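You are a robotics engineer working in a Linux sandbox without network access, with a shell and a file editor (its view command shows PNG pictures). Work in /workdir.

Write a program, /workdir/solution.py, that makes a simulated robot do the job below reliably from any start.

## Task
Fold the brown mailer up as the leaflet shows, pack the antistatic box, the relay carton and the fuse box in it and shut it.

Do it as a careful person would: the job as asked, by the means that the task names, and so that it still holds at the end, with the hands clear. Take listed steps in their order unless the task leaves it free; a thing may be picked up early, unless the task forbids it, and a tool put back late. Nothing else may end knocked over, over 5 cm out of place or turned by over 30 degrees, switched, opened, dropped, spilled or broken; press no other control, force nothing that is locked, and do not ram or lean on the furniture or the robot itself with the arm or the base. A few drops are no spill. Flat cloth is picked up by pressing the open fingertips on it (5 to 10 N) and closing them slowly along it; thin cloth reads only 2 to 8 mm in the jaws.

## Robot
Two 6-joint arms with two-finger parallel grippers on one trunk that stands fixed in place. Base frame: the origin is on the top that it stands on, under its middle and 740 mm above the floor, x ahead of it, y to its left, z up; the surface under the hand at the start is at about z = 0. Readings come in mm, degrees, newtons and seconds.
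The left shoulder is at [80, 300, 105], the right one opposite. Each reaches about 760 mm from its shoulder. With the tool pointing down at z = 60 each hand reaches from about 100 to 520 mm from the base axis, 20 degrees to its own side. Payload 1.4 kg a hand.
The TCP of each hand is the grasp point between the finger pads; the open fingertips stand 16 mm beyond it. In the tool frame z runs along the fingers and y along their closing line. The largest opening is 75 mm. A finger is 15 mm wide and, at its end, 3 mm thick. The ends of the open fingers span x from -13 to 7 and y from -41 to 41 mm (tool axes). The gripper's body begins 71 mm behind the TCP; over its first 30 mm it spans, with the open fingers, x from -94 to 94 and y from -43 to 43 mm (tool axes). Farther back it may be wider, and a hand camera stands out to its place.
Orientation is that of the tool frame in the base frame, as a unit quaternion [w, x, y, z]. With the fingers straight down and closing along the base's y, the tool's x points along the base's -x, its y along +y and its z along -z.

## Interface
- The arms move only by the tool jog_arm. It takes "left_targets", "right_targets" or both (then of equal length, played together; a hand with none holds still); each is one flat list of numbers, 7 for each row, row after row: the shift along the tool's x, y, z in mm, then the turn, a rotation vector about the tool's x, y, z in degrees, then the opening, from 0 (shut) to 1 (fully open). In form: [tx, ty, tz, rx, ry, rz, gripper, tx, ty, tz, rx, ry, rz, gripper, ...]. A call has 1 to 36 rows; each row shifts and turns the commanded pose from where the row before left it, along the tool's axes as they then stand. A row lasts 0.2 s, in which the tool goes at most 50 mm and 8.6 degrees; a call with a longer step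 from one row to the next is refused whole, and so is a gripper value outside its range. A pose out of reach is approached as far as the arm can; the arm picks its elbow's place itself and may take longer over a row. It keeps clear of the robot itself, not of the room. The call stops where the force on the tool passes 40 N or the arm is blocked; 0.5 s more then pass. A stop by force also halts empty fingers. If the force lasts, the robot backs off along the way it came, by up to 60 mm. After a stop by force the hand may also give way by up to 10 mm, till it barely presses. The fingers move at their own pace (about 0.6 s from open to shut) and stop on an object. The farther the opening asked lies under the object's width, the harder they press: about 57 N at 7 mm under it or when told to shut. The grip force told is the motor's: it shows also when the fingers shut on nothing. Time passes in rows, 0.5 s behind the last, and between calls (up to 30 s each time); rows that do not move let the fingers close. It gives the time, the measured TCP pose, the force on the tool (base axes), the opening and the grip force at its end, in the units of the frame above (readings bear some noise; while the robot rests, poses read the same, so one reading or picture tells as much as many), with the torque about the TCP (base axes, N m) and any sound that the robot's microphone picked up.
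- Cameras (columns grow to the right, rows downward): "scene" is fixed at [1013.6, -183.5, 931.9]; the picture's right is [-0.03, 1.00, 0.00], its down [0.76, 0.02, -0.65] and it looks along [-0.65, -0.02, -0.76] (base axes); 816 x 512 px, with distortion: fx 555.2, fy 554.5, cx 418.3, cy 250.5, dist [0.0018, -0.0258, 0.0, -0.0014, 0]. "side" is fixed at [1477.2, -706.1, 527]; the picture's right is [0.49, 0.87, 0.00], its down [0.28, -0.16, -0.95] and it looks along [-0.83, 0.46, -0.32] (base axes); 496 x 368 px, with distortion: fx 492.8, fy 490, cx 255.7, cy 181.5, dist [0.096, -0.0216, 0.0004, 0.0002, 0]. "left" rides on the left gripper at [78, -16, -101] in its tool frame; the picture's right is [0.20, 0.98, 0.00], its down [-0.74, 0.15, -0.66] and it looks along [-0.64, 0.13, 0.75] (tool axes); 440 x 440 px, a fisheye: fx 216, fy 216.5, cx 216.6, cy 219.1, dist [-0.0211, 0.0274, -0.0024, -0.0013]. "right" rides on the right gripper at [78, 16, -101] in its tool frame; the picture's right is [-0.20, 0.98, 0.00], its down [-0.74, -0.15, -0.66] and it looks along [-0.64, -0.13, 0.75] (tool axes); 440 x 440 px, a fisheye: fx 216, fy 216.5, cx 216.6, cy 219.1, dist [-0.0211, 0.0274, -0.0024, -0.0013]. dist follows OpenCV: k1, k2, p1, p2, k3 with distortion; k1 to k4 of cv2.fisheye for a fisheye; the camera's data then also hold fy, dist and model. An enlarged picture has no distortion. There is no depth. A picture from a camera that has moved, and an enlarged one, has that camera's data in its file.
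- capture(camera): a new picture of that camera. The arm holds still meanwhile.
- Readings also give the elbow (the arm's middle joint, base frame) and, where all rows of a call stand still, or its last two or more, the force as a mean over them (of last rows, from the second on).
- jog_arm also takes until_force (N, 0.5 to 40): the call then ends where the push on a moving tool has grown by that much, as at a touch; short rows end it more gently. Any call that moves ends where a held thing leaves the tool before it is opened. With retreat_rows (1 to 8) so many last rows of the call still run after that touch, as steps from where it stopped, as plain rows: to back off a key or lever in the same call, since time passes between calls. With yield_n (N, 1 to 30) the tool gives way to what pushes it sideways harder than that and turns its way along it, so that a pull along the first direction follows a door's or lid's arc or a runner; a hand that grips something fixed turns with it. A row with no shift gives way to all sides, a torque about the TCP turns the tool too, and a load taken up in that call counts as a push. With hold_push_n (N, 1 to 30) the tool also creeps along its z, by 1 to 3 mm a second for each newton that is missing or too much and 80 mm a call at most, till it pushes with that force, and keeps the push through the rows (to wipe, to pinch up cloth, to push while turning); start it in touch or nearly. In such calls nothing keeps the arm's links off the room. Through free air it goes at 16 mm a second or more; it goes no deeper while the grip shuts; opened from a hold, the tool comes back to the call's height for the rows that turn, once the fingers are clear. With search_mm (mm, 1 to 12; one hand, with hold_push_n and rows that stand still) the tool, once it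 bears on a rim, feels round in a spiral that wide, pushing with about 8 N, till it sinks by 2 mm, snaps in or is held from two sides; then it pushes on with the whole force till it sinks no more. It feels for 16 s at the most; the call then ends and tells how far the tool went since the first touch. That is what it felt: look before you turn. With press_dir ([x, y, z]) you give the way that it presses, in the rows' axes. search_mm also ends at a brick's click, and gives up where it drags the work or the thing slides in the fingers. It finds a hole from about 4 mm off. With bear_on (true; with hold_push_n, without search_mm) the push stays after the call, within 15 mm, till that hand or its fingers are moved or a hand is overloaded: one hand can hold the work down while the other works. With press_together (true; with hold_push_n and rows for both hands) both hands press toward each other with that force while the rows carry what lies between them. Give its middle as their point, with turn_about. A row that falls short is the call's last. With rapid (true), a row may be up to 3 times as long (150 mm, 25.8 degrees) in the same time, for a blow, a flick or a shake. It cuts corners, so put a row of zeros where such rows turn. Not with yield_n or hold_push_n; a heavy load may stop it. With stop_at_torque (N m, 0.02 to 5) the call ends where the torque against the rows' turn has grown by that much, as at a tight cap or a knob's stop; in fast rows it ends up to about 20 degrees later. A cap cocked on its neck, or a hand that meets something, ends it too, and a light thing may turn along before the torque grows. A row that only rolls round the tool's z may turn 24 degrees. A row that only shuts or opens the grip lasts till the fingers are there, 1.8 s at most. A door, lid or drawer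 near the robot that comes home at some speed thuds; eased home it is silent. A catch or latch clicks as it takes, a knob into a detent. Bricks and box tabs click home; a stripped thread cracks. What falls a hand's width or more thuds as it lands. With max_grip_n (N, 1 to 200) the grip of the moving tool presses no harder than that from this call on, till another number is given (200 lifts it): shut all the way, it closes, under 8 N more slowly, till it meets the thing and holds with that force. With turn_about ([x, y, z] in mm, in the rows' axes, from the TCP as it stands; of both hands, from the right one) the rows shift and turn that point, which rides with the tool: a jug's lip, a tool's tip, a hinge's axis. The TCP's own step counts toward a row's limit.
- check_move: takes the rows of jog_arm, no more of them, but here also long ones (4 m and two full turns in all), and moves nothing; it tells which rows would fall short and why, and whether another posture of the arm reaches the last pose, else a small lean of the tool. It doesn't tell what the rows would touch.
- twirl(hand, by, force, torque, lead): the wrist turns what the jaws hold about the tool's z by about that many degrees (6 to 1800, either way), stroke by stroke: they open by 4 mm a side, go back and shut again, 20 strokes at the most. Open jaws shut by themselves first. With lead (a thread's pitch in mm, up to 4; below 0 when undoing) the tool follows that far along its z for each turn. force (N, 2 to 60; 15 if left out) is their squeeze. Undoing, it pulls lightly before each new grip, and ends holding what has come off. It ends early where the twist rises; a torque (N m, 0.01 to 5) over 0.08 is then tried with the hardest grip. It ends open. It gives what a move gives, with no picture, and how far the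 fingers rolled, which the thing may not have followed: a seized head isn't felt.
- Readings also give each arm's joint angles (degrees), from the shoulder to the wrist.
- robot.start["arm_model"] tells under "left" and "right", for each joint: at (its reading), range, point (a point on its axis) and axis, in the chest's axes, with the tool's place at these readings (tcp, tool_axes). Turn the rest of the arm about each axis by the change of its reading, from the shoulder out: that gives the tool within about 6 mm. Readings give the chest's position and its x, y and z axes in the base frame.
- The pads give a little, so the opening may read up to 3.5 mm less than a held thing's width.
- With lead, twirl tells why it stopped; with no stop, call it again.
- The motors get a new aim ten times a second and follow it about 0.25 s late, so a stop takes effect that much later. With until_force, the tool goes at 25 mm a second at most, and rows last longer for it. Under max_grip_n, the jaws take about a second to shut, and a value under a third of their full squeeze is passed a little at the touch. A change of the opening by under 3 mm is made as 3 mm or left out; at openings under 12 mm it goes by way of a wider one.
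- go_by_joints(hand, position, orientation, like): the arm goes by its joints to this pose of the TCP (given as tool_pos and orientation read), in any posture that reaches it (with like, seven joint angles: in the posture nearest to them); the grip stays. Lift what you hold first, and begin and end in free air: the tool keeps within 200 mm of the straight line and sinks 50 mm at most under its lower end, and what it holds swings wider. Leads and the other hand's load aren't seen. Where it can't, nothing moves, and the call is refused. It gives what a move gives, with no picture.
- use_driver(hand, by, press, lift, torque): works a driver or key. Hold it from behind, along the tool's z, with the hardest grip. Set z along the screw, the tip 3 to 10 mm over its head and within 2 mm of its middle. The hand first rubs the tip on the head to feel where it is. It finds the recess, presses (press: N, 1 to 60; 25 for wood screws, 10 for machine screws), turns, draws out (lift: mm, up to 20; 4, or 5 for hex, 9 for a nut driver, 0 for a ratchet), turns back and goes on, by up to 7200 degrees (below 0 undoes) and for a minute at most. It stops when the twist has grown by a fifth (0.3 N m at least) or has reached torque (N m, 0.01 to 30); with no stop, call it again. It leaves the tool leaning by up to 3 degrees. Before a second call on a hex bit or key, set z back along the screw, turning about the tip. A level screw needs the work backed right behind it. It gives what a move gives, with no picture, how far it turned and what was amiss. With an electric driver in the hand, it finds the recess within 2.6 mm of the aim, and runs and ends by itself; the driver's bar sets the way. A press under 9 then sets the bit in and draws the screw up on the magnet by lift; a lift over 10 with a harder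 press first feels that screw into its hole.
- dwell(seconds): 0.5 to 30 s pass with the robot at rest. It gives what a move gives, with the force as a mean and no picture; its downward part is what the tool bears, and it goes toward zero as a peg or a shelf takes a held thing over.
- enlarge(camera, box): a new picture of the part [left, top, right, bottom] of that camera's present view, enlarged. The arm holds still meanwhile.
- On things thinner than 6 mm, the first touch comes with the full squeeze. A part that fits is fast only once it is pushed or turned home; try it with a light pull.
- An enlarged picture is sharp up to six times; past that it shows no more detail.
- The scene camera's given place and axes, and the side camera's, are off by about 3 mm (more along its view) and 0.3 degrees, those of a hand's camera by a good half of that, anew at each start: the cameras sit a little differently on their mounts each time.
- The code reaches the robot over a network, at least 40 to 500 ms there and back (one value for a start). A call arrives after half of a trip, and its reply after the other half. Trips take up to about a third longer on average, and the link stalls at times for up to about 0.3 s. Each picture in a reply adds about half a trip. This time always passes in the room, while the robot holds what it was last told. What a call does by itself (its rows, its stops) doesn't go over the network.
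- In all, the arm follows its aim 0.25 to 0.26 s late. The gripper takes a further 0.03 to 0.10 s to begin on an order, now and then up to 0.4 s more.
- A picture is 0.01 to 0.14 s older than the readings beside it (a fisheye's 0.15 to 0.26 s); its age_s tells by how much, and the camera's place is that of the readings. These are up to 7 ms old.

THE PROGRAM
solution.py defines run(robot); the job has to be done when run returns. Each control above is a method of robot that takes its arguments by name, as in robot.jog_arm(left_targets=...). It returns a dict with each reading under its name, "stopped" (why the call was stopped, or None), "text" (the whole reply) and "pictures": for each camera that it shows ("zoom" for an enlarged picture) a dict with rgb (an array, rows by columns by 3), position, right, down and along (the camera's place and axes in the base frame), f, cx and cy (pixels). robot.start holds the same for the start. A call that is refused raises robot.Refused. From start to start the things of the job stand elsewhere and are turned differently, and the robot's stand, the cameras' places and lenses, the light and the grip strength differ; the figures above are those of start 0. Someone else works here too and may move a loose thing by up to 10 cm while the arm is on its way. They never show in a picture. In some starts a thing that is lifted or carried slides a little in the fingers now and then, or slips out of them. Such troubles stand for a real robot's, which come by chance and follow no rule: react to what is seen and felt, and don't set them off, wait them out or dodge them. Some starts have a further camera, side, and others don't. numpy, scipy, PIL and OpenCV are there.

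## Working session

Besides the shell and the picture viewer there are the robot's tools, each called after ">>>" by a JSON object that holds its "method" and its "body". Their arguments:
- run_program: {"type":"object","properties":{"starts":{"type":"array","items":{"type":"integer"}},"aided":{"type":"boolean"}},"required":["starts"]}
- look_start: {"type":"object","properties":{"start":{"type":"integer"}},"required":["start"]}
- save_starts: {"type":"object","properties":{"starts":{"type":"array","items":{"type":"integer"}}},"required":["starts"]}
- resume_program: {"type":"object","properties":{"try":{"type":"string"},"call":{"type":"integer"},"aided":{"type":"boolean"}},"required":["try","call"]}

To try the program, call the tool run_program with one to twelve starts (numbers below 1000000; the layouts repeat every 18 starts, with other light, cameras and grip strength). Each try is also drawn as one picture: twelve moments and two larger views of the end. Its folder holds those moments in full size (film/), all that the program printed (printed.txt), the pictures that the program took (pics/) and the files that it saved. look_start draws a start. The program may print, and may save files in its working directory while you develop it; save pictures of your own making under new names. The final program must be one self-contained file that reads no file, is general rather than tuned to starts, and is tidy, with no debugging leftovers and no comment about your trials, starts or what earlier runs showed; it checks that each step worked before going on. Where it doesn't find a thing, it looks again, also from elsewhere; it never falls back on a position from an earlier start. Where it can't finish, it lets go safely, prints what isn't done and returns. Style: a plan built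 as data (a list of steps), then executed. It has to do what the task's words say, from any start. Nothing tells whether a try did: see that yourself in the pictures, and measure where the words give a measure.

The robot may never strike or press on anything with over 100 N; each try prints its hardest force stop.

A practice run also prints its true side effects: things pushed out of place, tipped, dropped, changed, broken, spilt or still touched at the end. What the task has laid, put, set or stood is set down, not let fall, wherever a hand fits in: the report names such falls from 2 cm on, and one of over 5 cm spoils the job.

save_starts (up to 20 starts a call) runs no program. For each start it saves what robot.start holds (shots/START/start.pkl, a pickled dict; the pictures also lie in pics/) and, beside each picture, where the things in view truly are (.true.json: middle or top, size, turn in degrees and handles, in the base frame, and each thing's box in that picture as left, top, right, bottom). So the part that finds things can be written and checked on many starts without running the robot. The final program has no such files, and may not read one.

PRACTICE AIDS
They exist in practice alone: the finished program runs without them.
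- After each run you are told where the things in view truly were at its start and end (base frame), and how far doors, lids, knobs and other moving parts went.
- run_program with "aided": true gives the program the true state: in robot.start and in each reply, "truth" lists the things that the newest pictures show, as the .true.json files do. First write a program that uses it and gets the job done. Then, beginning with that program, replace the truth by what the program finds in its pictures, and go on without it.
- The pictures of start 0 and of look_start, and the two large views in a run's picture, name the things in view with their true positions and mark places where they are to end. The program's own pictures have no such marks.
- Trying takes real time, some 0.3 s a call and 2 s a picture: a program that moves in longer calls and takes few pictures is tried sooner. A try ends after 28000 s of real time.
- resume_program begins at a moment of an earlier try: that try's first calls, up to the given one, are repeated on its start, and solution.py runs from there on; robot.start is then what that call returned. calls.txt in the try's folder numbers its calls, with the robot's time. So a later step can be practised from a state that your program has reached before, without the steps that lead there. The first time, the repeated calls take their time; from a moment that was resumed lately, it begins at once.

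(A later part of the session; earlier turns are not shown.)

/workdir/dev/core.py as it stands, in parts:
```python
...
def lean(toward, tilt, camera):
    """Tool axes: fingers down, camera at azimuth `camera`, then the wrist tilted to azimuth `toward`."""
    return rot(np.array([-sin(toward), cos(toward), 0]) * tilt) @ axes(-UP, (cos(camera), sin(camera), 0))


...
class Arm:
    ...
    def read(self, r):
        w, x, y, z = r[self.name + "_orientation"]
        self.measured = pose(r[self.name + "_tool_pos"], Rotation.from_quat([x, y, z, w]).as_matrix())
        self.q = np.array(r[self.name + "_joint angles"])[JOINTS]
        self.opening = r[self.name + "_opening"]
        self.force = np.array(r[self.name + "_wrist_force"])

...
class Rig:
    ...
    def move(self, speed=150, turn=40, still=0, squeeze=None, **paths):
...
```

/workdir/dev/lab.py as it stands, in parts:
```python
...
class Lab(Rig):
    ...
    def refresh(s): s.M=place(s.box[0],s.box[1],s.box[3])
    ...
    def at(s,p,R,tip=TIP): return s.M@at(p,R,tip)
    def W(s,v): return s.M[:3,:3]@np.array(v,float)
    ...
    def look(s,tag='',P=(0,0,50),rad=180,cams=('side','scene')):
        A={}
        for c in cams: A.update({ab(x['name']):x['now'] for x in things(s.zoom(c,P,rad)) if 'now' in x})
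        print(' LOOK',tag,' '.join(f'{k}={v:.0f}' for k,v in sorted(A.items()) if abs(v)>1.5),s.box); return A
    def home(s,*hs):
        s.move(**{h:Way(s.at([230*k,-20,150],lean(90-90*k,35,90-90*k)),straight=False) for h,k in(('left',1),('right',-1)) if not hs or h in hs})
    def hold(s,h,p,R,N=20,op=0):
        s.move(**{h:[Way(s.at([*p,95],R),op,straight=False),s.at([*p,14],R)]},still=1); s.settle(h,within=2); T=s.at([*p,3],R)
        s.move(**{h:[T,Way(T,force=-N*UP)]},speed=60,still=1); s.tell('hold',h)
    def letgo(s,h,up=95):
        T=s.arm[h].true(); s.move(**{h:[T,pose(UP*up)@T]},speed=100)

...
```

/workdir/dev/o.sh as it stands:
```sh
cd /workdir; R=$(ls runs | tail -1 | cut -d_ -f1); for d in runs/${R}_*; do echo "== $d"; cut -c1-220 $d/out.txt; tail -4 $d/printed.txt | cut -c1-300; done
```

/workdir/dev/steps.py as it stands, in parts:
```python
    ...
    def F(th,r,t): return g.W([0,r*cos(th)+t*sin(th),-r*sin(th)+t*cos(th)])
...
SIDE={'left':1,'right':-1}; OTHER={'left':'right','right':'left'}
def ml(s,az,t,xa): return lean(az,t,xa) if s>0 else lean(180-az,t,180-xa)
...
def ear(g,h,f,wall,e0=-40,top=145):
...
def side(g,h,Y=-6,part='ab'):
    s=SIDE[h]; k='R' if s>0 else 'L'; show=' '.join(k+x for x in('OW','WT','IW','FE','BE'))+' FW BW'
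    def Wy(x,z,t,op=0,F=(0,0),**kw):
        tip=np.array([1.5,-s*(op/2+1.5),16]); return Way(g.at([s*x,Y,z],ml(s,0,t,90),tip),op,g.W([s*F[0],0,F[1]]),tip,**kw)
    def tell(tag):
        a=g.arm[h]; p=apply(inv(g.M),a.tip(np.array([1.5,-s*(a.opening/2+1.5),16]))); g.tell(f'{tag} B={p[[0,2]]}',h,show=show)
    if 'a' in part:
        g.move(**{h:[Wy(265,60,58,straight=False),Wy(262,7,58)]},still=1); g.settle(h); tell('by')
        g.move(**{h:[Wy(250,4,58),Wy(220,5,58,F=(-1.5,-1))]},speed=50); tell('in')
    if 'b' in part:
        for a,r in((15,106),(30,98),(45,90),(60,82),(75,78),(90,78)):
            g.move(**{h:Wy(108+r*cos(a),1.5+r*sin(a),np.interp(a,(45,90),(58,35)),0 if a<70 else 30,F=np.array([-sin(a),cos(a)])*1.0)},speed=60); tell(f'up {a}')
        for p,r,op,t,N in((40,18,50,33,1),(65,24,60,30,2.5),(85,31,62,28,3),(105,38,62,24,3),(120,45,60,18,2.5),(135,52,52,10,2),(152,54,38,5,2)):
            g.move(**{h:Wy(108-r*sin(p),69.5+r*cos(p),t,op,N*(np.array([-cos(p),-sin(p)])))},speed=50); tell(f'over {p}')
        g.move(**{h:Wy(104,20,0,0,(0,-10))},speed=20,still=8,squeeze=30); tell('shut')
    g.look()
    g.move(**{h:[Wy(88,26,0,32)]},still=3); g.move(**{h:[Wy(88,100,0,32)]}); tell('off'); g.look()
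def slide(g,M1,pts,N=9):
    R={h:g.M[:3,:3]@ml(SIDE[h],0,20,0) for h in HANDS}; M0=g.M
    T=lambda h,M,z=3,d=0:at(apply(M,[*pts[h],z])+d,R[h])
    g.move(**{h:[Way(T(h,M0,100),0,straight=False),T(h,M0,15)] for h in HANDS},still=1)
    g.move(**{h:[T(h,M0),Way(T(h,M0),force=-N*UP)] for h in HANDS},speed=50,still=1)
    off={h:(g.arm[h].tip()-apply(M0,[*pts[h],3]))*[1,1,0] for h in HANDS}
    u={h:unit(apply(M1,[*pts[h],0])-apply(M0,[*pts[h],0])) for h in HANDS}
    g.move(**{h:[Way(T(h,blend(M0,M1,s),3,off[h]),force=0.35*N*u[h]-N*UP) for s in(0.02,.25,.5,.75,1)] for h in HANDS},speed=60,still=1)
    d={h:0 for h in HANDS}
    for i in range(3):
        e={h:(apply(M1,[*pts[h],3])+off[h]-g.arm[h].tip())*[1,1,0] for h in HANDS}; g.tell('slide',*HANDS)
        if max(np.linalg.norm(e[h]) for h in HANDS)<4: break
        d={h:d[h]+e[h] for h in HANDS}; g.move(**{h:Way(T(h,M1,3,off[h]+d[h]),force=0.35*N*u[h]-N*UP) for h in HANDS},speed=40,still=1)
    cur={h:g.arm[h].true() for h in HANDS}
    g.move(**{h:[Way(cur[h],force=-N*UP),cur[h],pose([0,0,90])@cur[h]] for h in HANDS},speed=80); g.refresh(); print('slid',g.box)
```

```bash
cd /workdir; tail -6 runs/034_start0/calls.txt; cat > solution.py <<'E'
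import sys; sys.path.insert(0,'/workdir/dev')
from steps import *
@guarded
def run(g):
    h='left'; s=1; Y=-6; show='ROW RWT RIW RFE RBE FW BW'
    def Wy(x,z,t,op=0,F=(0,0),**kw):
        tip=np.array([1.5,-s*(op/2+1.5),16]); return Way(g.at([s*x,Y,z],ml(s,0,t,90),tip),op,g.W([s*F[0],0,F[1]]),tip,**kw)
    g.move(**{h:Wy(104,34,0,0,(0,0))},speed=40,still=5,squeeze=200); g.tell('shut',h,show=show)
    g.move(**{h:Way()},still=6,squeeze=10); g.tell('light',h,show=show); print(g.reading['left_finger_force'])
    for z,F in((28,8),(22,14),(16,18)):
        g.move(**{h:Wy(104,z,0,0,(0,-F))},speed=30,still=2); g.tell('down',h,show=show)
    g.move(**{h:Wy(104,16,0,0,(0,-10))},speed=30,still=4,squeeze=200); g.tell('hard',h,show=show)
    g.move(**{h:[Wy(88,26,0,32)]},still=3); g.tell('open',h,show=show); g.move(**{h:[Wy(88,100,0,32)]}); g.look()
E
```

```text
214 315.8 s jog_arm
215 317.8 s jog_arm
216 319.2 s jog_arm
217 320.4 s jog_arm
218 320.5 s enlarge
219 320.6 s enlarge
```

>>> {"method": "resume_program", "body": {"try": "033_start0", "call": 214, "aided": true}}

```text
start 0: the program ran to its end; ended at 331 s after 10 calls; force stops 0; side effects: spares mailer is still touched; picture: runs/035_start0/film.png
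truly, at the start (base frame, mm): brown mailer middle [294.0, -70.0, 2.0], turned 100.0 degrees; antistatic box middle [561.0, -452.0, 9.0], turned -44.0 degrees; brown mailer inside top [290.0, -71.0, 3.0], turned 100.0 degrees; relay carton middle [516.0, -112.0, 9.0], turned 39.0 degrees; fuse box middle [452.0, -293.0, 9.0], turned -65.0 degrees; brown mailer left inner wall middle [331.0, -283.0, 2.0], turned to 0.0 degrees (shut 90.0, open 0.0); brown mailer left wall top middle [325.0, -247.0, 2.0], turned to 0.0 degrees (shut 90.0, open 0.0); brown mailer left front ear middle [415.0, -186.0, 2.0], turned to -0.0 degrees (shut 90.0, open 0.0); brown mailer left outer wall middle [318.0, -210.0, 2.0], turned to 0.0 degrees (shut 90.0, open 0.0); brown mailer left back ear middle [219.0, -220.0, 2.0], turned to 0.0 degrees (shut 90.0, open 0.0); brown mailer right inner wall middle [257.0, 144.0, 2.0], turned to 0.0 degrees (shut 90.0, open 0.0); brown mailer right front ear middle [368.0, 80.0, 2.0], turned to -0.0 degrees (shut 90.0, open 0.0); brown mailer right wall top middle [263.0, 107.0, 2.0], turned to 0.0 degrees (shut 90.0, open 0.0); brown mailer front wall middle [393.0, -53.0, 2.0], turned to 0.0 degrees (shut 90.0, open 0.0); brown mailer right outer wall middle [269.0, 71.0, 2.0], turned to 0.0 degrees (shut 90.0, open 0.0); brown mailer left lid wing middle [117.0, -225.0, 2.0], turned to 0.0 degrees (shut 90.0, open 0.0)
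truly, at the end (base frame, mm): brown mailer middle [358.0, -36.0, 2.0], turned 90.0 degrees; antistatic box middle [561.0, -452.0, 9.0], turned -44.0 degrees; brown mailer inside top [354.0, -36.0, 3.0], turned 90.0 degrees; relay carton middle [574.0, -108.0, 9.0], turned 40.0 degrees; fuse box middle [503.0, -290.0, 9.0], turned -81.0 degrees; brown mailer right wall top middle [359.0, 69.0, 70.0], turned to 79.9 degrees (shut 90.0, open 0.0); brown mailer right inner wall middle [359.0, 65.0, 37.0], turned to 99.4 degrees (shut 90.0, open 0.0); brown mailer right outer wall middle [359.0, 72.0, 36.0], turned to 89.7 degrees (shut 90.0, open 0.0); brown mailer left outer wall middle [358.0, -179.0, 2.0], turned to 0.3 degrees (shut 90.0, open 0.0); brown mailer back wall middle [290.0, -36.0, 36.0], turned to 87.2 degrees (shut 90.0, open 0.0); brown mailer right front ear middle [397.0, 69.0, 36.0], turned to 89.6 degrees (shut 90.0, open 0.0); brown mailer right back ear middle [321.0, 69.0, 36.0], turned to 89.6 degrees (shut 90.0, open 0.0); brown mailer front wall middle [426.0, -37.0, 35.0], turned to 87.5 degrees (shut 90.0, open 0.0); brown mailer right lid wing middle [270.0, 86.0, 133.0], turned to 5.4 degrees (shut 90.0, open 0.0); brown mailer left back ear middle [272.0, -165.0, 33.0], turned to -36.9 degrees (shut 90.0, open 0.0); brown mailer left front ear middle [445.0, -164.0, 33.0], turned to -40.6 degrees (shut 90.0, open 0.0)
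truly, parts that move: brown mailer left inner wall turns from 90 (shut) to 0 (open) degrees: 0 at the start, 0 to 0 on the way, 0 at the end; brown mailer left wall top turns from 90 (shut) to 0 (open) degrees: 0 at the start, 0 to 0.3 on the way, 0.2 at the end; brown mailer left front ear turns from 90 (shut) to 0 (open) degrees: -0 at the start, -40.6 to -0 on the way, -40.6 at the end; brown mailer left outer wall turns from 90 (shut) to 0 (open) degrees: 0 at the start, 0 to 0.3 on the way, 0.3 at the end; brown mailer left back ear turns from 90 (shut) to 0 (open) degrees: 0 at the start, -36.9 to 0 on the way, -36.9 at the end; brown mailer right inner wall turns from 90 (shut) to 0 (open) degrees: 0 at the start, 0 to 108.7 on the way, 99.4 at the end; brown mailer right front ear turns from 90 (shut) to 0 (open) degrees: -0 at the start, -0 to 89.6 on the way, 89.6 at the end; brown mailer right wall top turns from 90 (shut) to 0 (open) degrees: 0 at the start, 0 to 82.9 on the way, 79.9 at the end
```

```bash
cd /workdir; sh dev/o.sh | tail -16
```

```text
== runs/035_start0
shut t=318 | l (105,-7,27) e(-1,-1,-7) P(0.1,-0.1,2.9) o8 | ROW=90 RWT=71 RIW=109 RFE=90 RBE=90 FW=84 BW=84 box(0,-1,2) 0
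light t=320 | l (105,-7,27) e(-1,-1,-7) P(0.2,0.1,2.7) o9 | ROW=90 RWT=71 RIW=109 RFE=90 RBE=90 FW=84 BW=84 box(0,-1,2) 0
11.6
down t=322 | l (104,-8,26) e(-1,-2,-2) P(-0.2,-0.1,-7.3) o9 | ROW=90 RWT=71 RIW=109 RFE=90 RBE=90 FW=84 BW=84 box(0,-1,2) 0
down t=324 | l (105,-8,24) e(-1,-2,2) P(-0.3,0.0,-15.0) o9 | ROW=90 RWT=77 RIW=103 RFE=90 RBE=90 FW=84 BW=84 box(0,-1,2) 0
  NOTE 325.4 heard: click, click
down t=325 | l (105,-8,12) e(-1,-2,-4) P(0.1,0.3,-16.1) o9 | ROW=90 RWT=81 RIW=100 RFE=90 RBE=90 FW=86 BW=85 box(0,-1,2) 0
hard t=328 | l (104,-8,13) e(-1,-2,-3) P(-0.0,0.3,-8.6) o8 | ROW=90 RWT=81 RIW=100 RFE=90 RBE=90 FW=87 BW=85 box(0,-1,2) 0
open t=329 | l (105,-6,24) e(-1,-0,-2) P(-0.2,-0.2,1.1) o33 | ROW=90 RWT=80 RIW=99 RFE=90 RBE=90 FW=87 BW=87 box(0,-1,2) 0
 LOOK  BW=87 FW=88 LBE=-37 LFE=-41 RBE=90 RFE=90 RIW=99 RLW=5 ROW=90 RWT=80 (358.0, -36.0, 2.0, 90.0, 0)
```

```bash
cd /workdir
python3 - <<'E'
s=open('dev/steps.py').read()
a=s.index("        g.move(**{h:Wy(104,20"); b=s.index("def slide(")
new='''        g.move(**{h:Wy(104,34,0,0)},speed=40,still=5,squeeze=200); tell('shut')
        g.move(**{h:Way()},still=4,squeeze=10)
        g.move(**{h:[Wy(104,28,0,0,(0,-8)),Wy(104,16,0,0,(0,-18))]},speed=20,still=2); tell('down')
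    g.move(**{h:[Wy(88,26,0,32)]},still=3,squeeze=200); g.move(**{h:[Wy(88,100,0,32)]}); tell('off')
'''
open('dev/steps.py','w').write(s[:a]+new+s[b:])
E
cat > solution.py <<'E'
import sys; sys.path.insert(0,'/workdir/dev')
from steps import *
@guarded
def run(g):
    g.letgo('right'); g.home(); g.refresh()
    g.hold('left',(50,0),lean(0,25,0),op=50)
    ear(g,'right',1,87); ear(g,'right',-1,87); g.home('right'); A=g.look()
    if g.A['LFE']<50 or g.A['LBE']<50: return
    side(g,'right'); g.letgo('left'); g.home(); g.look()
E
tail -3 runs/035_start0/calls.txt
```

```text
222 330.4 s jog_arm
223 330.5 s enlarge
224 330.7 s enlarge
```

>>> {"method": "resume_program", "body": {"try": "035_start0", "call": 222, "aided": true}}

```text
start 0: the program ran to its end; ended at 411 s after 48 calls; force stops 0; side effects: none; picture: runs/036_start0/film.png
truly, at the start (base frame, mm): brown mailer middle [294.0, -70.0, 2.0], turned 100.0 degrees; antistatic box middle [561.0, -452.0, 9.0], turned -44.0 degrees; brown mailer inside top [290.0, -71.0, 3.0], turned 100.0 degrees; relay carton middle [516.0, -112.0, 9.0], turned 39.0 degrees; fuse box middle [452.0, -293.0, 9.0], turned -65.0 degrees; brown mailer left inner wall middle [331.0, -283.0, 2.0], turned to 0.0 degrees (shut 90.0, open 0.0); brown mailer left wall top middle [325.0, -247.0, 2.0], turned to 0.0 degrees (shut 90.0, open 0.0); brown mailer left front ear middle [415.0, -186.0, 2.0], turned to -0.0 degrees (shut 90.0, open 0.0); brown mailer left outer wall middle [318.0, -210.0, 2.0], turned to 0.0 degrees (shut 90.0, open 0.0); brown mailer left back ear middle [219.0, -220.0, 2.0], turned to 0.0 degrees (shut 90.0, open 0.0); brown mailer right inner wall middle [257.0, 144.0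, 2.0], turned to 0.0 degrees (shut 90.0, open 0.0); brown mailer right front ear middle [368.0, 80.0, 2.0], turned to -0.0 degrees (shut 90.0, open 0.0); brown mailer right wall top middle [263.0, 107.0, 2.0], turned to 0.0 degrees (shut 90.0, open 0.0); brown mailer front wall middle [393.0, -53.0, 2.0], turned to 0.0 degrees (shut 90.0, open 0.0); brown mailer right outer wall middle [269.0, 71.0, 2.0], turned to 0.0 degrees (shut 90.0, open 0.0); brown mailer left lid wing middle [117.0, -225.0, 2.0], turned to 0.0 degrees (shut 90.0, open 0.0)
truly, at the end (base frame, mm): brown mailer middle [358.0, -36.0, 2.0], turned 90.0 degrees; antistatic box middle [561.0, -452.0, 9.0], turned -44.0 degrees; brown mailer inside top [354.0, -36.0, 3.0], turned 90.0 degrees; relay carton middle [574.0, -108.0, 9.0], turned 40.0 degrees; fuse box middle [503.0, -290.0, 9.0], turned -81.0 degrees; brown mailer left wall top middle [358.0, -189.0, 57.0], turned to 39.4 degrees (shut 90.0, open 0.0); brown mailer left inner wall middle [358.0, -157.0, 71.0], turned to 71.3 degrees (shut 90.0, open 0.0); brown mailer right lid wing middle [275.0, 87.0, 134.0], turned to 5.3 degrees (shut 90.0, open 0.0); brown mailer left lid wing middle [272.0, -158.0, 133.0], turned to 0.0 degrees (shut 90.0, open 0.0); brown mailer right wall top middle [359.0, 69.0, 70.0], turned to 78.9 degrees (shut 90.0, open 0.0); brown mailer left outer wall middle [358.0, -167.0, 28.0], turned to 49.6 degrees (shut 90.0, open 0.0); brown mailer right outer wall middle [359.0, 72.0, 36.0], turned to 89.7 degrees (shut 90.0, open 0.0); brown mailer right front ear middle [397.0, 69.0, 35.0], turned to 89.6 degrees (shut 90.0, open 0.0); brown mailer right inner wall middle [359.0, 65.0, 37.0], turned to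 100.4 degrees (shut 90.0, open 0.0); brown mailer left front ear middle [396.0, -144.0, 35.0], turned to 85.3 degrees (shut 90.0, open 0.0); brown mailer right back ear middle [322.0, 69.0, 35.0], turned to 89.6 degrees (shut 90.0, open 0.0)
truly, parts that move: brown mailer left inner wall turns from 90 (shut) to 0 (open) degrees: 0 at the start, 0 to 126.5 on the way, 71.3 at the end; brown mailer left wall top turns from 90 (shut) to 0 (open) degrees: 0 at the start, 0 to 73.6 on the way, 39.4 at the end; brown mailer left front ear turns from 90 (shut) to 0 (open) degrees: -0 at the start, -40.6 to 142.1 on the way, 85.3 at the end; brown mailer left outer wall turns from 90 (shut) to 0 (open) degrees: 0 at the start, 0 to 90.5 on the way, 49.6 at the end; brown mailer left back ear turns from 90 (shut) to 0 (open) degrees: 0 at the start, -39.5 to 146.8 on the way, 86.5 at the end; brown mailer right inner wall turns from 90 (shut) to 0 (open) degrees: 0 at the start, 0 to 108.7 on the way, 100.4 at the end; brown mailer right front ear turns from 90 (shut) to 0 (open) degrees: -0 at the start, -0 to 89.6 on the way, 89.6 at the end; brown mailer right wall top turns from 90 (shut) to 0 (open) degrees: 0 at the start, 0 to 82.9 on the way, 78.9 at the end
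```

```bash
cd /workdir; sh dev/o.sh | cut -c1-150
```

```text
== runs/036_start0
hold t=342 | l (53,3,-1) e(3,3,-4) P(-0.1,-0.3,-20.0) o50 |  box(0,0,2) 0
behind t=346 | r (-146,126,29) e(-2,2,-1) P(-0.8,-0.4,0.4) | LBE=-40 LLW=0 box(0,0,2) 0
hook t=347 | r (-148,96,32) e(-4,-4,1) P(1.8,-1.0,-2.8) | LBE=-9 LLW=0 box(0,0,2) 0
LBE 5 t=349 | r (-152,66,35) e(-1,-5,1) P(0.0,-0.8,-1.1) | LBE=22 FW=88 BW=88 box(0,0,2) 0
LBE 50 t=350 | r (-138,36,36) e(2,-1,1) P(-0.5,-1.0,-0.3) | LBE=52 FW=88 BW=89 box(0,0,2) 0
LBE 110 t=352 | r (-95,25,36) e(0,2,0) P(0.8,-0.4,-0.7) | LBE=104 LLW=0 FW=88 BW=89 box(0,0,2) 0
LBE 145 t=353 | r (-71,39,34) e(0,3,-1) P(-1.2,0.6,0.2) | LBE=147 LLW=0 FW=88 BW=89 box(0,0,2) 0
out t=355 | r (-166,21,50) e(-3,1,-1) P(-0.1,-0.7,-0.5) | LBE=74 box(0,0,2) 0
behind t=358 | r (-134,-110,33) e(-4,-0,-3) P(-0.2,0.1,-0.3) | LFE=-37 box(0,0,2) 0
LFE 5 t=360 | r (-152,-64,33) e(-1,7,-4) P(-1.0,0.4,0.5) | LFE=15 FW=88 BW=89 box(0,0,2) 0
LFE 50 t=362 | r (-140,-35,36) e(-1,2,-3) P(-0.0,0.6,0.2) | LFE=49 BW=89 box(0,0,2) 0
LFE 110 t=364 | r (-96,-26,39) e(-1,-3,-1) P(0.7,-0.6,-0.4) | LFE=104 FW=88 BW=89 box(0,0,2) 0
LFE 145 t=365 | r (-73,-41,40) e(-2,-4,1) P(0.7,-1.1,-1.2) | LFE=142 FW=88 BW=89 box(0,0,2) 0
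out t=367 | r (-166,-21,51) e(-2,-1,-4) P(-0.9,-0.0,0.3) | LFE=71 box(0,0,2) 0
 LOOK  BW=89 FW=88 L=-16 LIW=13 RBE=90 RFE=90 RIW=100 RLW=5 ROW=90 RWT=80 (358.0, -36.0, 2.0, 90.0, 0)
by B=[-261.7    4.9] t=378 | r (-263,-5,4) e(0,1,-2) P(-3.2,-0.5,2.3) | LOW=0 LWT=0 LIW=13 FW=88 BW=89 box(0,0,2) 0
in B=[-220.3    5.3] t=380 | r (-221,-7,4) e(-0,-1,0) P(-0.6,-0.5,0.3) | LOW=3 LWT=2 LIW=18 LFE=71 FW=88 BW=89 box(0,0,2) 0
up 15 B=[-209.9   32.7] t=381 | r (-211,-6,31) e(0,0,4) P(-1.7,-0.5,1.2) | LOW=10 LWT=6 LIW=23 LFE=71 FW=88 BW=89 box(0,0,2) 0
up 30 B=[-196.1   51.7] t=382 | r (-197,-6,50) e(-3,0,1) P(0.2,-0.6,1.0) | LOW=16 LWT=12 LIW=32 LFE=72 FW=87 BW=88 box(0,0,2) 0
up 45 B=[-177.7   64.4] t=383 | r (-179,-7,63) e(-6,-1,-1) P(1.9,-0.6,0.9) | LOW=21 LWT=26 LIW=38 LFE=73 FW=86 BW=87 box(0,0,2) 0
up 60 B=[-156.5   71.7] t=384 | r (-157,-8,71) e(-8,-2,-1) P(2.2,0.0,1.0) | LOW=27 LWT=44 LIW=38 LFE=74 LBE=76 BW=86 box(0,0,2) 0
up 75 B=[-128.9   84.7] t=385 | r (-141,-8,73) e(-1,-2,8) P(0.9,-0.1,-0.9) o30 | LOW=44 LWT=48 LIW=38 LFE=83 LBE=83 BW=86 box(0,0,2) 0
up 90 B=[-106.8   87.8] t=386 | r (-120,-9,78) e(1,-3,8) P(0.6,-0.3,-1.3) o30 | LOW=59 LWT=49 LIW=36 LFE=86 LBE=86 BW=87 box(0,0,2) 0
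over 40 B=[-95.7  91.8] t=388 | r (-118,-9,77) e(1,-3,8) P(0.4,-0.2,-1.9) o50 | LOW=63 LWT=49 LIW=35 LFE=86 LBE=86 BW=87 box(0,0,2) 0
over 65 B=[-86.4  86.7] t=388 | r (-113,-9,71) e(0,-3,7) P(0.7,-0.0,-3.0) o60 | LOW=67 LWT=53 LIW=36 LFE=87 LBE=87 BW=87 box(0,0,2) 0
over 85 B=[-79.4  76.5] t=390 | r (-109,-9,61) e(-3,-3,4) P(0.4,-0.2,-3.5) o63 | LOW=69 LWT=64 LIW=37 LFE=87 LBE=87 BW=87 box(0,0,2) 0
over 105 B=[-77.2  65.6] t=391 | r (-107,-8,52) e(-7,-2,6) P(0.5,-0.3,-4.9) o63 | LOW=69 LWT=74 LIW=38 LFE=89 LBE=89 BW=87 box(0,0,2) 0
over 120 B=[-76.6  64.5] t=392 | r (-106,-8,55) e(-7,-2,17) P(1.4,-0.3,-9.3) o60 | LOW=70 LWT=72 LIW=40 LFE=92 LBE=93 BW=87 box(0,0,2) 0
over 135 B=[-76.1  62.8] t=393 | r (-103,-9,57) e(-5,-3,29) P(1.4,-0.4,-14.0) o52 | LOW=71 LWT=63 LIW=51 LFE=96 LBE=98 BW=88 box(0,0,2) 0
over 152 B=[-76.7  60. ] t=394 | r (-102,-9,57) e(1,-3,37) P(0.3,-0.6,-16.8) o48 | LOW=74 LWT=38 LIW=80 LFE=97 LBE=98 BW=88 box(0,0,2) 0
shut B=[-98.   54.3] t=396 | r (-104,-9,54) e(2,-3,20) P(0.2,-0.1,-7.5) o8 | LOW=90 LWT=48 LIW=126 LFE=90 LBE=90 BW=90 box(0,0,2) 0
down B=[-98.9  23.1] t=402 | r (-105,-11,23) e(1,-5,7) P(0.1,-0.1,-19.0) o9 | LOW=90 LWT=73 LIW=107 LFE=90 LBE=90 BW=89 box(0,0,2) 0
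off B=[-85.4 103.9] t=405 | r (-103,-6,104) e(2,-0,4) P(-0.6,-0.6,0.7) o32 | LWT=39 LIW=71 LFE=85 FW=88 BW=89 box(0,0,2) 0
 LOOK  LFE=85 LIW=71 LOW=50 LWT=39 RBE=90 RFE=90 RIW=100 RLW=5 ROW=90 RWT=79 (358.0, -36.0, 2.0, 90.0, 0)
```

```bash
cd /workdir; tail -9 runs/032_start0/calls.txt; cat > solution.py <<'E'
import sys; sys.path.insert(0,'/workdir/dev')
from steps import *
@guarded
def run(g):
    h='left'; s=1; Y=-6; show='ROW RWT RIW RFE RBE FW BW'
    def Wy(x,z,t,op=0,F=(0,0),**kw):
        tip=np.array([1.5,-s*(op/2+1.5),16]); return Way(g.at([s*x,Y,z],ml(s,0,t,90),tip),op,g.W([s*F[0],0,F[1]]),tip,**kw)
    for N,F in((10,20),(15,26),(19,32)):
        g.move(**{h:Wy(86,48,0,34)},speed=40,still=1); g.tell('up',h,show=show)
        g.move(**{h:Wy(104,48,0,0)},speed=40,still=4,squeeze=200); g.tell('shut',h,show=show)
        g.move(**{h:Way()},still=4,squeeze=N); print(g.reading['left_finger_force'])
        for z in(44,32,20):
            g.move(**{h:Wy(104,z,0,0,(0,-F))},speed=30,still=1); g.tell('down',h,show=show); print(g.reading['left_wrist_force'])
        g.move(**{h:Wy(104,20,0,0)},speed=50)
        if g.A['RWT']>78: break
    g.move(**{h:[Wy(88,26,0,32)]},still=3); g.tell('open',h,show=show)
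E
```

```text
213 313.8 s jog_arm
214 314.9 s jog_arm
215 318.1 s jog_arm
216 318.1 s enlarge
217 318.3 s enlarge
218 319.7 s jog_arm
219 321.0 s jog_arm
220 321.1 s enlarge
221 321.2 s enlarge
```

>>> {"method": "resume_program", "body": {"try": "032_start0", "call": 214, "aided": true}}

```text
start 0: the program ran to its end; ended at 355 s after 22 calls; force stops 0; side effects: spares mailer is still touched; spares mailer right inner is still touched; picture: runs/037_start0/film.png
truly, at the start (base frame, mm): brown mailer middle [294.0, -70.0, 2.0], turned 100.0 degrees; antistatic box middle [561.0, -452.0, 9.0], turned -44.0 degrees; brown mailer inside top [290.0, -71.0, 3.0], turned 100.0 degrees; relay carton middle [516.0, -112.0, 9.0], turned 39.0 degrees; fuse box middle [452.0, -293.0, 9.0], turned -65.0 degrees; brown mailer left inner wall middle [331.0, -283.0, 2.0], turned to 0.0 degrees (shut 90.0, open 0.0); brown mailer left wall top middle [325.0, -247.0, 2.0], turned to 0.0 degrees (shut 90.0, open 0.0); brown mailer left front ear middle [415.0, -186.0, 2.0], turned to -0.0 degrees (shut 90.0, open 0.0); brown mailer left outer wall middle [318.0, -210.0, 2.0], turned to 0.0 degrees (shut 90.0, open 0.0); brown mailer left back ear middle [219.0, -220.0, 2.0], turned to 0.0 degrees (shut 90.0, open 0.0); brown mailer right inner wall middle [257.0, 144.0, 2.0], turned to 0.0 degrees (shut 90.0, open 0.0); brown mailer right front ear middle [368.0, 80.0, 2.0], turned to -0.0 degrees (shut 90.0, open 0.0); brown mailer right wall top middle [263.0, 107.0, 2.0], turned to 0.0 degrees (shut 90.0, open 0.0); brown mailer front wall middle [393.0, -53.0, 2.0], turned to 0.0 degrees (shut 90.0, open 0.0); brown mailer right outer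 wall middle [269.0, 71.0, 2.0], turned to 0.0 degrees (shut 90.0, open 0.0); brown mailer left lid wing middle [117.0, -225.0, 2.0], turned to 0.0 degrees (shut 90.0, open 0.0)
truly, at the end (base frame, mm): brown mailer middle [358.0, -36.0, 2.0], turned 90.0 degrees; antistatic box middle [561.0, -452.0, 9.0], turned -44.0 degrees; brown mailer inside top [354.0, -36.0, 3.0], turned 90.0 degrees; relay carton middle [574.0, -108.0, 9.0], turned 40.0 degrees; fuse box middle [503.0, -290.0, 9.0], turned -81.0 degrees; brown mailer right outer wall middle [358.0, 73.0, 36.0], turned to 89.1 degrees (shut 90.0, open 0.0); brown mailer right inner wall middle [358.0, 57.0, 42.0], turned to 109.1 degrees (shut 90.0, open 0.0); brown mailer right front ear middle [398.0, 69.0, 37.0], turned to 89.5 degrees (shut 90.0, open 0.0); brown mailer right wall top middle [358.0, 71.0, 72.0], turned to 53.4 degrees (shut 90.0, open 0.0); brown mailer right back ear middle [319.0, 69.0, 37.0], turned to 89.5 degrees (shut 90.0, open 0.0); brown mailer left outer wall middle [358.0, -178.0, 2.0], turned to 0.1 degrees (shut 90.0, open 0.0); brown mailer back wall middle [289.0, -36.0, 36.0], turned to 85.1 degrees (shut 90.0, open 0.0); brown mailer front wall middle [428.0, -36.0, 35.0], turned to 84.7 degrees (shut 90.0, open 0.0); brown mailer left back ear middle [271.0, -165.0, 33.0], turned to -36.9 degrees (shut 90.0, open 0.0); brown mailer left front ear middle [447.0, -164.0, 32.0], turned to -40.6 degrees (shut 90.0, open 0.0); brown mailer left wall top middle [358.0, -216.0, 2.0], turned to 0.2 degrees (shut 90.0, open 0.0)
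truly, parts that move: brown mailer left inner wall turns from 90 (shut) to 0 (open) degrees: 0 at the start, 0 to 0 on the way, 0 at the end; brown mailer left wall top turns from 90 (shut) to 0 (open) degrees: 0 at the start, 0 to 0.3 on the way, 0.2 at the end; brown mailer left front ear turns from 90 (shut) to 0 (open) degrees: -0 at the start, -40.7 to -0 on the way, -40.6 at the end; brown mailer left outer wall turns from 90 (shut) to 0 (open) degrees: 0 at the start, 0 to 0.1 on the way, 0.1 at the end; brown mailer left back ear turns from 90 (shut) to 0 (open) degrees: 0 at the start, -36.9 to 0 on the way, -36.9 at the end; brown mailer right inner wall turns from 90 (shut) to 0 (open) degrees: 0 at the start, 0 to 135.7 on the way, 109.1 at the end; brown mailer right front ear turns from 90 (shut) to 0 (open) degrees: -0 at the start, -0 to 90 on the way, 89.5 at the end; brown mailer right wall top turns from 90 (shut) to 0 (open) degrees: 0 at the start, 0 to 70.3 on the way, 53.4 at the end
```

```bash
cd /workdir; sh dev/o.sh | cut -c1-150
```

```text
== runs/037_start0
up t=317 | l (97,-8,50) e(-7,-2,2) P(1.5,-0.2,-0.6) o34 | ROW=86 RWT=10 RIW=120 RFE=89 RBE=89 FW=85 BW=85 box(0,-1,2) 0
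shut t=319 | l (102,-8,50) e(-3,-2,2) P(0.4,-0.1,-0.9) o12 | ROW=90 RWT=30 RIW=132 RFE=90 RBE=90 FW=85 BW=85 box(0,-1,2) 0
14.2
down t=323 | l (102,-7,44) e(-3,-1,-0) P(0.3,-0.1,-19.7) o12 | ROW=90 RWT=43 RIW=127 RFE=90 RBE=90 FW=85 BW=85 box(0,-1,2) 0
[0.3, 0.5, 19.6]
down t=324 | l (103,-8,23) e(-2,-2,-9) P(0.9,0.1,-15.7) o11 | ROW=90 RWT=53 RIW=123 RFE=90 RBE=90 FW=85 BW=85 box(0,-1,2) 0
[-0.8, 0.4, 14.0]
down t=326 | l (104,-8,7) e(-1,-2,-13) P(0.6,-0.0,-14.3) o10 | ROW=90 RWT=58 RIW=121 RFE=90 RBE=90 FW=85 BW=85 box(0,-1,2) 0
[0.5, -0.7, 14.7]
up t=329 | l (98,-9,48) e(-6,-3,0) P(0.7,-0.1,-0.1) o34 | ROW=86 RWT=36 RIW=100 RFE=89 RBE=89 FW=85 BW=85 box(0,-1,2) 0
shut t=331 | l (104,-10,49) e(-2,-4,1) P(-0.3,0.3,-0.6) o8 | ROW=90 RWT=50 RIW=126 RFE=90 RBE=90 FW=85 BW=85 box(0,-1,2) 0
17.2
down t=336 | l (105,-10,43) e(-1,-4,-1) P(0.0,0.2,-25.6) o9 | ROW=90 RWT=59 RIW=120 RFE=90 RBE=90 FW=85 BW=85 box(0,-1,2) 0
[-0.3, -1.1, 22.0]
down t=337 | l (106,-9,32) e(0,-3,-0) P(-0.1,0.2,-25.9) o9 | ROW=90 RWT=66 RIW=114 RFE=90 RBE=90 FW=85 BW=85 box(0,-1,2) 0
[-0.1, -0.3, 25.0]
down t=338 | l (106,-9,23) e(1,-3,3) P(-0.3,0.2,-27.2) o9 | ROW=90 RWT=66 RIW=114 RFE=90 RBE=90 FW=85 BW=85 box(0,-1,2) 0
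[0.0, -0.1, 26.0]
up t=342 | l (99,-10,51) e(-6,-4,3) P(0.5,0.4,-1.0) o34 | ROW=85 RWT=41 RIW=92 RFE=89 RBE=89 FW=85 BW=85 box(0,-1,2) 0
shut t=343 | l (104,-10,51) e(-2,-4,3) P(-0.2,0.4,-1.1) o8 | ROW=90 RWT=52 RIW=125 RFE=90 RBE=90 FW=85 BW=85 box(0,-1,2) 0
19.8
down t=348 | l (107,-9,40) e(1,-3,-4) P(0.2,0.2,-30.5) o9 | ROW=90 RWT=60 RIW=119 RFE=90 RBE=90 FW=85 BW=85 box(0,-1,2) 0
[0.2, -3.0, 31.2]
down t=350 | l (106,-9,33) e(0,-3,1) P(-0.1,0.1,-32.3) o9 | ROW=90 RWT=61 RIW=118 RFE=90 RBE=90 FW=85 BW=85 box(0,-1,2) 0
[-1.1, 1.2, 30.1]
down t=351 | l (107,-11,4) e(1,-5,-16) P(0.8,0.5,-25.2) o9 | ROW=90 RWT=70 RIW=110 RFE=90 RBE=90 FW=85 BW=85 box(0,-1,2) 0
[-0.9, -0.4, 24.9]
open t=355 | l (103,-10,22) e(-3,-4,-4) P(0.2,0.4,1.6) o32 | ROW=89 RWT=53 RIW=109 RFE=90 RBE=90 FW=85 BW=85 box(0,-1,2) 0
```

```bash
cd /workdir; grep -E " 3(6[7-9]|7[0-9]|80)\." runs/036_start0/calls.txt; python3 - <<'E'
s=open('dev/steps.py').read()
a=s.index("        for a,r in((15,106)"); b=s.index("        g.move(**{h:Wy(104,34,0,0)}")
new='''        arc=lambda a,r,t,op=0:Wy(108+r*cos(a),1.5+r*sin(a),t,op,F=np.array([-sin(a),cos(a)]))
        g.move(**{h:[arc(a,108,58) for a in(15,30,45,60,75,90,102)]},speed=70); tell('raised')
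        g.move(**{h:[Wy(130,100,62),Wy(190,85,70),Wy(190,62,72,32)]},speed=120,still=2); tell('back')
        for a,t in((52,72),(70,68),(86,65),(100,62)):
            g.move(**{h:arc(a,86,t,32)},speed=60); tell(f'again {a}')
        for x,z,t,D in((94,86,62,2),(87,80,47,5),(83,71,35,8),(83,60,27,9),(78,45,14,7),(80,32,5,5)):
            g.move(**{h:Wy(x,z,t,32,(-5,-D))},speed=50); tell(f'over {z}')
'''
open('dev/steps.py','w').write(s[:a]+new+s[b:])
E
cat > solution.py <<'E'
import sys; sys.path.insert(0,'/workdir/dev')
from steps import *
@guarded
def run(g):
    side(g,'right',part='b'); g.letgo('left'); g.home(); g.look()
E
```

```text
241 370.8 s jog_arm
242 370.8 s enlarge
243 371.0 s enlarge
244 374.7 s jog_arm
245 375.7 s jog_arm
246 376.7 s jog_arm
247 377.7 s jog_arm
248 379.5 s jog_arm
249 380.7 s jog_arm
```

>>> {"method": "resume_program", "body": {"try": "036_start0", "call": 248, "aided": true}}

```text
start 0: the program ran to its end; ended at 413 s after 21 calls; force stops 0; side effects: none; picture: runs/038_start0/film.png
truly, at the start (base frame, mm): brown mailer middle [294.0, -70.0, 2.0], turned 100.0 degrees; antistatic box middle [561.0, -452.0, 9.0], turned -44.0 degrees; brown mailer inside top [290.0, -71.0, 3.0], turned 100.0 degrees; relay carton middle [516.0, -112.0, 9.0], turned 39.0 degrees; fuse box middle [452.0, -293.0, 9.0], turned -65.0 degrees; brown mailer left inner wall middle [331.0, -283.0, 2.0], turned to 0.0 degrees (shut 90.0, open 0.0); brown mailer left wall top middle [325.0, -247.0, 2.0], turned to 0.0 degrees (shut 90.0, open 0.0); brown mailer left front ear middle [415.0, -186.0, 2.0], turned to -0.0 degrees (shut 90.0, open 0.0); brown mailer left outer wall middle [318.0, -210.0, 2.0], turned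 to 0.0 degrees (shut 90.0, open 0.0); brown mailer left back ear middle [219.0, -220.0, 2.0], turned to 0.0 degrees (shut 90.0, open 0.0); brown mailer right inner wall middle [257.0, 144.0, 2.0], turned to 0.0 degrees (shut 90.0, open 0.0); brown mailer right front ear middle [368.0, 80.0, 2.0], turned to -0.0 degrees (shut 90.0, open 0.0); brown mailer right wall top middle [263.0, 107.0, 2.0], turned to 0.0 degrees (shut 90.0, open 0.0); brown mailer front wall middle [393.0, -53.0, 2.0], turned to 0.0 degrees (shut 90.0, open 0.0); brown mailer right outer wall middle [269.0, 71.0, 2.0], turned to 0.0 degrees (shut 90.0, open 0.0); brown mailer left lid wing middle [117.0, -225.0, 2.0], turned to 0.0 degrees (shut 90.0, open 0.0)
truly, at the end (base frame, mm): brown mailer middle [358.0, -36.0, 2.0], turned 90.0 degrees; antistatic box middle [561.0, -452.0, 9.0], turned -44.0 degrees; brown mailer inside top [354.0, -36.0, 3.0], turned 90.0 degrees; relay carton middle [574.0, -108.0, 9.0], turned 40.0 degrees; fuse box middle [503.0, -290.0, 9.0], turned -81.0 degrees; brown mailer left wall top middle [358.0, -187.0, 57.0], turned to 57.8 degrees (shut 90.0, open 0.0); brown mailer left inner wall middle [358.0, -160.0, 80.0], turned to 34.9 degrees (shut 90.0, open 0.0); brown mailer right lid wing middle [270.0, 87.0, 133.0], turned to 5.3 degrees (shut 90.0, open 0.0); brown mailer left lid wing middle [267.0, -158.0, 132.0], turned to 0.0 degrees (shut 90.0, open 0.0); brown mailer right wall top middle [359.0, 69.0, 70.0], turned to 79.1 degrees (shut 90.0, open 0.0); brown mailer left outer wall middle [358.0, -167.0, 28.0], turned to 49.5 degrees (shut 90.0, open 0.0); brown mailer right outer wall middle [359.0, 72.0, 36.0], turned to 89.7 degrees (shut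 90.0, open 0.0); brown mailer right front ear middle [397.0, 69.0, 35.0], turned to 89.6 degrees (shut 90.0, open 0.0); brown mailer right inner wall middle [359.0, 65.0, 37.0], turned to 100.2 degrees (shut 90.0, open 0.0); brown mailer left front ear middle [396.0, -144.0, 35.0], turned to 85.2 degrees (shut 90.0, open 0.0); brown mailer right back ear middle [321.0, 69.0, 36.0], turned to 89.6 degrees (shut 90.0, open 0.0)
truly, parts that move: brown mailer left inner wall turns from 90 (shut) to 0 (open) degrees: 0 at the start, 0 to 62.2 on the way, 34.9 at the end; brown mailer left wall top turns from 90 (shut) to 0 (open) degrees: 0 at the start, 0 to 99.2 on the way, 57.8 at the end; brown mailer left front ear turns from 90 (shut) to 0 (open) degrees: -0 at the start, -40.6 to 142.1 on the way, 85.2 at the end; brown mailer left outer wall turns from 90 (shut) to 0 (open) degrees: 0 at the start, 0 to 90.4 on the way, 49.5 at the end; brown mailer left back ear turns from 90 (shut) to 0 (open) degrees: 0 at the start, -39.5 to 146.8 on the way, 85 at the end; brown mailer right inner wall turns from 90 (shut) to 0 (open) degrees: 0 at the start, 0 to 100.2 on the way, 100.2 at the end; brown mailer right front ear turns from 90 (shut) to 0 (open) degrees: -0 at the start, -0 to 89.6 on the way, 89.6 at the end; brown mailer right wall top turns from 90 (shut) to 0 (open) degrees: 0 at the start, 0 to 79.9 on the way, 79.1 at the end
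```

```bash
cd /workdir; sh dev/o.sh | cut -c1-150
```

```text
== runs/038_start0
raised B=[-85.6 115.3] t=384 | r (-86,-9,114) e(-0,-3,8) P(0.3,0.3,-1.2) | LOW=80 LWT=15 LIW=31 LFE=88 FW=87 BW=87 box(0,0,2) 0
back B=[-191.7   67.8] t=386 | r (-197,-8,51) e(-2,-2,6) P(-0.2,-0.6,-0.6) o32 | LOW=35 LWT=6 LIW=17 LFE=82 FW=87 BW=87 box(0,0,2) 0
again 52 B=[-161.5   76.1] t=387 | r (-167,-7,59) e(-0,-1,7) P(-0.3,-0.8,-0.5) o32 | LOW=50 LWT=6 LIW=17 LFE=85 FW=87 BW=87 box(0,0,2) 0
again 70 B=[-137.8   87.3] t=389 | r (-144,-7,71) e(-0,-1,5) P(0.1,-0.8,-0.2) o32 | LOW=65 LWT=7 LIW=17 LFE=87 LBE=87 BW=87 box(0,0,2) 0
again 86 B=[-114.4   91.8] t=390 | r (-122,-8,76) e(-0,-2,4) P(-0.2,-0.2,-0.2) o32 | LOW=80 LWT=7 LIW=17 LFE=88 LBE=88 BW=87 box(0,0,2) 0
again 100 B=[-94.3  90.7] t=391 | r (-102,-8,75) e(-1,-2,4) P(0.1,0.3,-0.4) o32 | LOW=90 LWT=10 LIW=21 LFE=90 LBE=90 BW=87 box(0,0,2) 0
over 86 B=[-92.7  89.8] t=391 | r (-101,-8,74) e(1,-2,4) P(1.9,0.4,-1.5) o32 | LOW=90 LWT=12 LIW=24 LFE=90 LBE=90 BW=87 box(0,0,2) 0
over 80 B=[-85.6  83.2] t=393 | r (-97,-8,70) e(2,-2,3) P(2.4,-0.2,-4.3) o32 | LOW=90 LWT=25 LIW=36 LFE=90 LBE=90 BW=87 box(0,0,2) 0
over 71 B=[-80.1  70.8] t=394 | r (-94,-8,61) e(3,-2,-0) P(1.6,-0.1,-5.3) o32 | LOW=90 LWT=54 LIW=36 LFE=90 LBE=90 BW=87 box(0,0,2) 0
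over 60 B=[-78.   61.2] t=394 | r (-94,-8,53) e(5,-2,1) P(1.5,-0.1,-6.3) o32 | LOW=90 LWT=74 LIW=35 LFE=90 LBE=90 BW=87 box(0,0,2) 0
over 45 B=[-74.1  51.4] t=396 | r (-91,-8,47) e(4,-2,6) P(3.6,-0.5,-7.2) o32 | LOW=90 LWT=91 LIW=34 LFE=90 LBE=90 BW=87 box(0,0,2) 0
over 32 B=[-72.9  43.6] t=396 | r (-91,-9,41) e(7,-3,11) P(3.5,-0.3,-7.3) o33 | LOW=90 LWT=99 LIW=35 LFE=90 LBE=90 BW=87 box(0,0,2) 0
shut B=[-90.2  41. ] t=399 | r (-100,-9,41) e(5,-3,7) P(-1.7,-0.4,-0.8) o17 | LOW=90 LWT=99 LIW=62 LFE=90 LBE=90 BW=87 box(0,0,2) 0
down B=[-90.8  37.6] t=404 | r (-101,-8,37) e(5,-2,21) P(0.2,-0.8,-25.9) o17 | LOW=90 LWT=99 LIW=62 LFE=90 LBE=90 BW=88 box(0,0,2) 0
off B=[-86.3 103.2] t=407 | r (-104,-6,103) e(2,-0,3) P(-0.9,-0.8,0.9) o32 | LWT=58 LIW=35 LFE=85 LBE=85 FW=88 BW=88 box(0,0,2) 0
 LOOK  LFE=85 LIW=35 LOW=50 LWT=58 RBE=90 RFE=90 RIW=100 RLW=5 ROW=90 RWT=79 (358.0, -36.0, 2.0, 90.0, 0)
```

```bash
cd /workdir; grep -E " 39[4-9]\." runs/038_start0/calls.txt; python3 - <<'E'
s=open('dev/steps.py').read()
a=s.index("        g.move(**{h:Wy(104,34,0,0)}"); b=s.index("        g.move(**{h:Way()},still=4,squeeze=10)")
new='''    if 'c' in part:
        g.move(**{h:Wy(80,30,-8,32,(-3,-4))},speed=40); tell('in')
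        g.move(**{h:[Wy(106-op,36,t,op,(-2,0)) for op,t in((26,-6),(20,-4),(14,-2))]+[Wy(104,36,0,0)]},speed=20,turn=8,still=3,squeeze=200); tell('shut')
'''
open('dev/steps.py','w').write(s[:a]+new+s[b:])
E
sed -i "s/part='b'/part='c'/" solution.py
```

```text
258 394.4 s jog_arm
259 395.5 s jog_arm
260 396.3 s jog_arm
261 398.7 s jog_arm
```

>>> {"method": "resume_program", "body": {"try": "038_start0", "call": 260, "aided": true}}

```text
start 0: the program ran to its end; ended at 419 s after 12 calls; force stops 0; side effects: none; picture: runs/039_start0/film.png
truly, at the start (base frame, mm): brown mailer middle [294.0, -70.0, 2.0], turned 100.0 degrees; antistatic box middle [561.0, -452.0, 9.0], turned -44.0 degrees; brown mailer inside top [290.0, -71.0, 3.0], turned 100.0 degrees; relay carton middle [516.0, -112.0, 9.0], turned 39.0 degrees; fuse box middle [452.0, -293.0, 9.0], turned -65.0 degrees; brown mailer left inner wall middle [331.0, -283.0, 2.0], turned to 0.0 degrees (shut 90.0, open 0.0); brown mailer left wall top middle [325.0, -247.0, 2.0], turned to 0.0 degrees (shut 90.0, open 0.0); brown mailer left front ear middle [415.0, -186.0, 2.0], turned to -0.0 degrees (shut 90.0, open 0.0); brown mailer left outer wall middle [318.0, -210.0, 2.0], turned to 0.0 degrees (shut 90.0, open 0.0); brown mailer left back ear middle [219.0, -220.0, 2.0], turned to 0.0 degrees (shut 90.0, open 0.0); brown mailer right inner wall middle [257.0, 144.0, 2.0], turned to 0.0 degrees (shut 90.0, open 0.0); brown mailer right front ear middle [368.0, 80.0, 2.0], turned to -0.0 degrees (shut 90.0, open 0.0); brown mailer right wall top middle [263.0, 107.0, 2.0], turned to 0.0 degrees (shut 90.0, open 0.0); brown mailer front wall middle [393.0, -53.0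, 2.0], turned to 0.0 degrees (shut 90.0, open 0.0); brown mailer right outer wall middle [269.0, 71.0, 2.0], turned to 0.0 degrees (shut 90.0, open 0.0); brown mailer left lid wing middle [117.0, -225.0, 2.0], turned to 0.0 degrees (shut 90.0, open 0.0)
truly, at the end (base frame, mm): brown mailer middle [357.0, -36.0, 2.0], turned 90.0 degrees; antistatic box middle [561.0, -452.0, 9.0], turned -44.0 degrees; brown mailer inside top [353.0, -36.0, 3.0], turned 90.0 degrees; relay carton middle [574.0, -108.0, 9.0], turned 40.0 degrees; fuse box middle [503.0, -290.0, 9.0], turned -81.0 degrees; brown mailer left wall top middle [357.0, -187.0, 57.0], turned to 53.2 degrees (shut 90.0, open 0.0); brown mailer left inner wall middle [357.0, -154.0, 69.0], turned to 62.3 degrees (shut 90.0, open 0.0); brown mailer right lid wing middle [268.0, 86.0, 133.0], turned to 5.3 degrees (shut 90.0, open 0.0); brown mailer left lid wing middle [266.0, -159.0, 132.0], turned to 0.0 degrees (shut 90.0, open 0.0); brown mailer right wall top middle [357.0, 69.0, 70.0], turned to 79.1 degrees (shut 90.0, open 0.0); brown mailer left outer wall middle [357.0, -167.0, 28.0], turned to 50.0 degrees (shut 90.0, open 0.0); brown mailer left front ear middle [395.0, -144.0, 36.0], turned to 85.0 degrees (shut 90.0, open 0.0); brown mailer right outer wall middle [357.0, 72.0, 36.0], turned to 89.7 degrees (shut 90.0, open 0.0); brown mailer right front ear middle [395.0, 69.0, 36.0], turned to 89.6 degrees (shut 90.0, open 0.0); brown mailer right inner wall middle [357.0, 65.0, 37.0], turned to 100.2 degrees (shut 90.0, open 0.0); brown mailer left back ear middle [319.0, -144.0, 36.0], turned to 84.9 degrees (shut 90.0, open 0.0)
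truly, parts that move: brown mailer left inner wall turns from 90 (shut) to 0 (open) degrees: 0 at the start, 0 to 111.7 on the way, 62.3 at the end; brown mailer left wall top turns from 90 (shut) to 0 (open) degrees: 0 at the start, 0 to 99.5 on the way, 53.2 at the end; brown mailer left front ear turns from 90 (shut) to 0 (open) degrees: -0 at the start, -0 to 90 on the way, 85 at the end; brown mailer left outer wall turns from 90 (shut) to 0 (open) degrees: 0 at the start, 0 to 90.4 on the way, 50 at the end; brown mailer left back ear turns from 90 (shut) to 0 (open) degrees: 0 at the start, 0 to 90 on the way, 84.9 at the end; brown mailer right inner wall turns from 90 (shut) to 0 (open) degrees: 0 at the start, 0 to 100.2 on the way, 100.2 at the end; brown mailer right front ear turns from 90 (shut) to 0 (open) degrees: -0 at the start, -0 to 89.6 on the way, 89.6 at the end; brown mailer right wall top turns from 90 (shut) to 0 (open) degrees: 0 at the start, 0 to 79.8 on the way, 79.1 at the end
```

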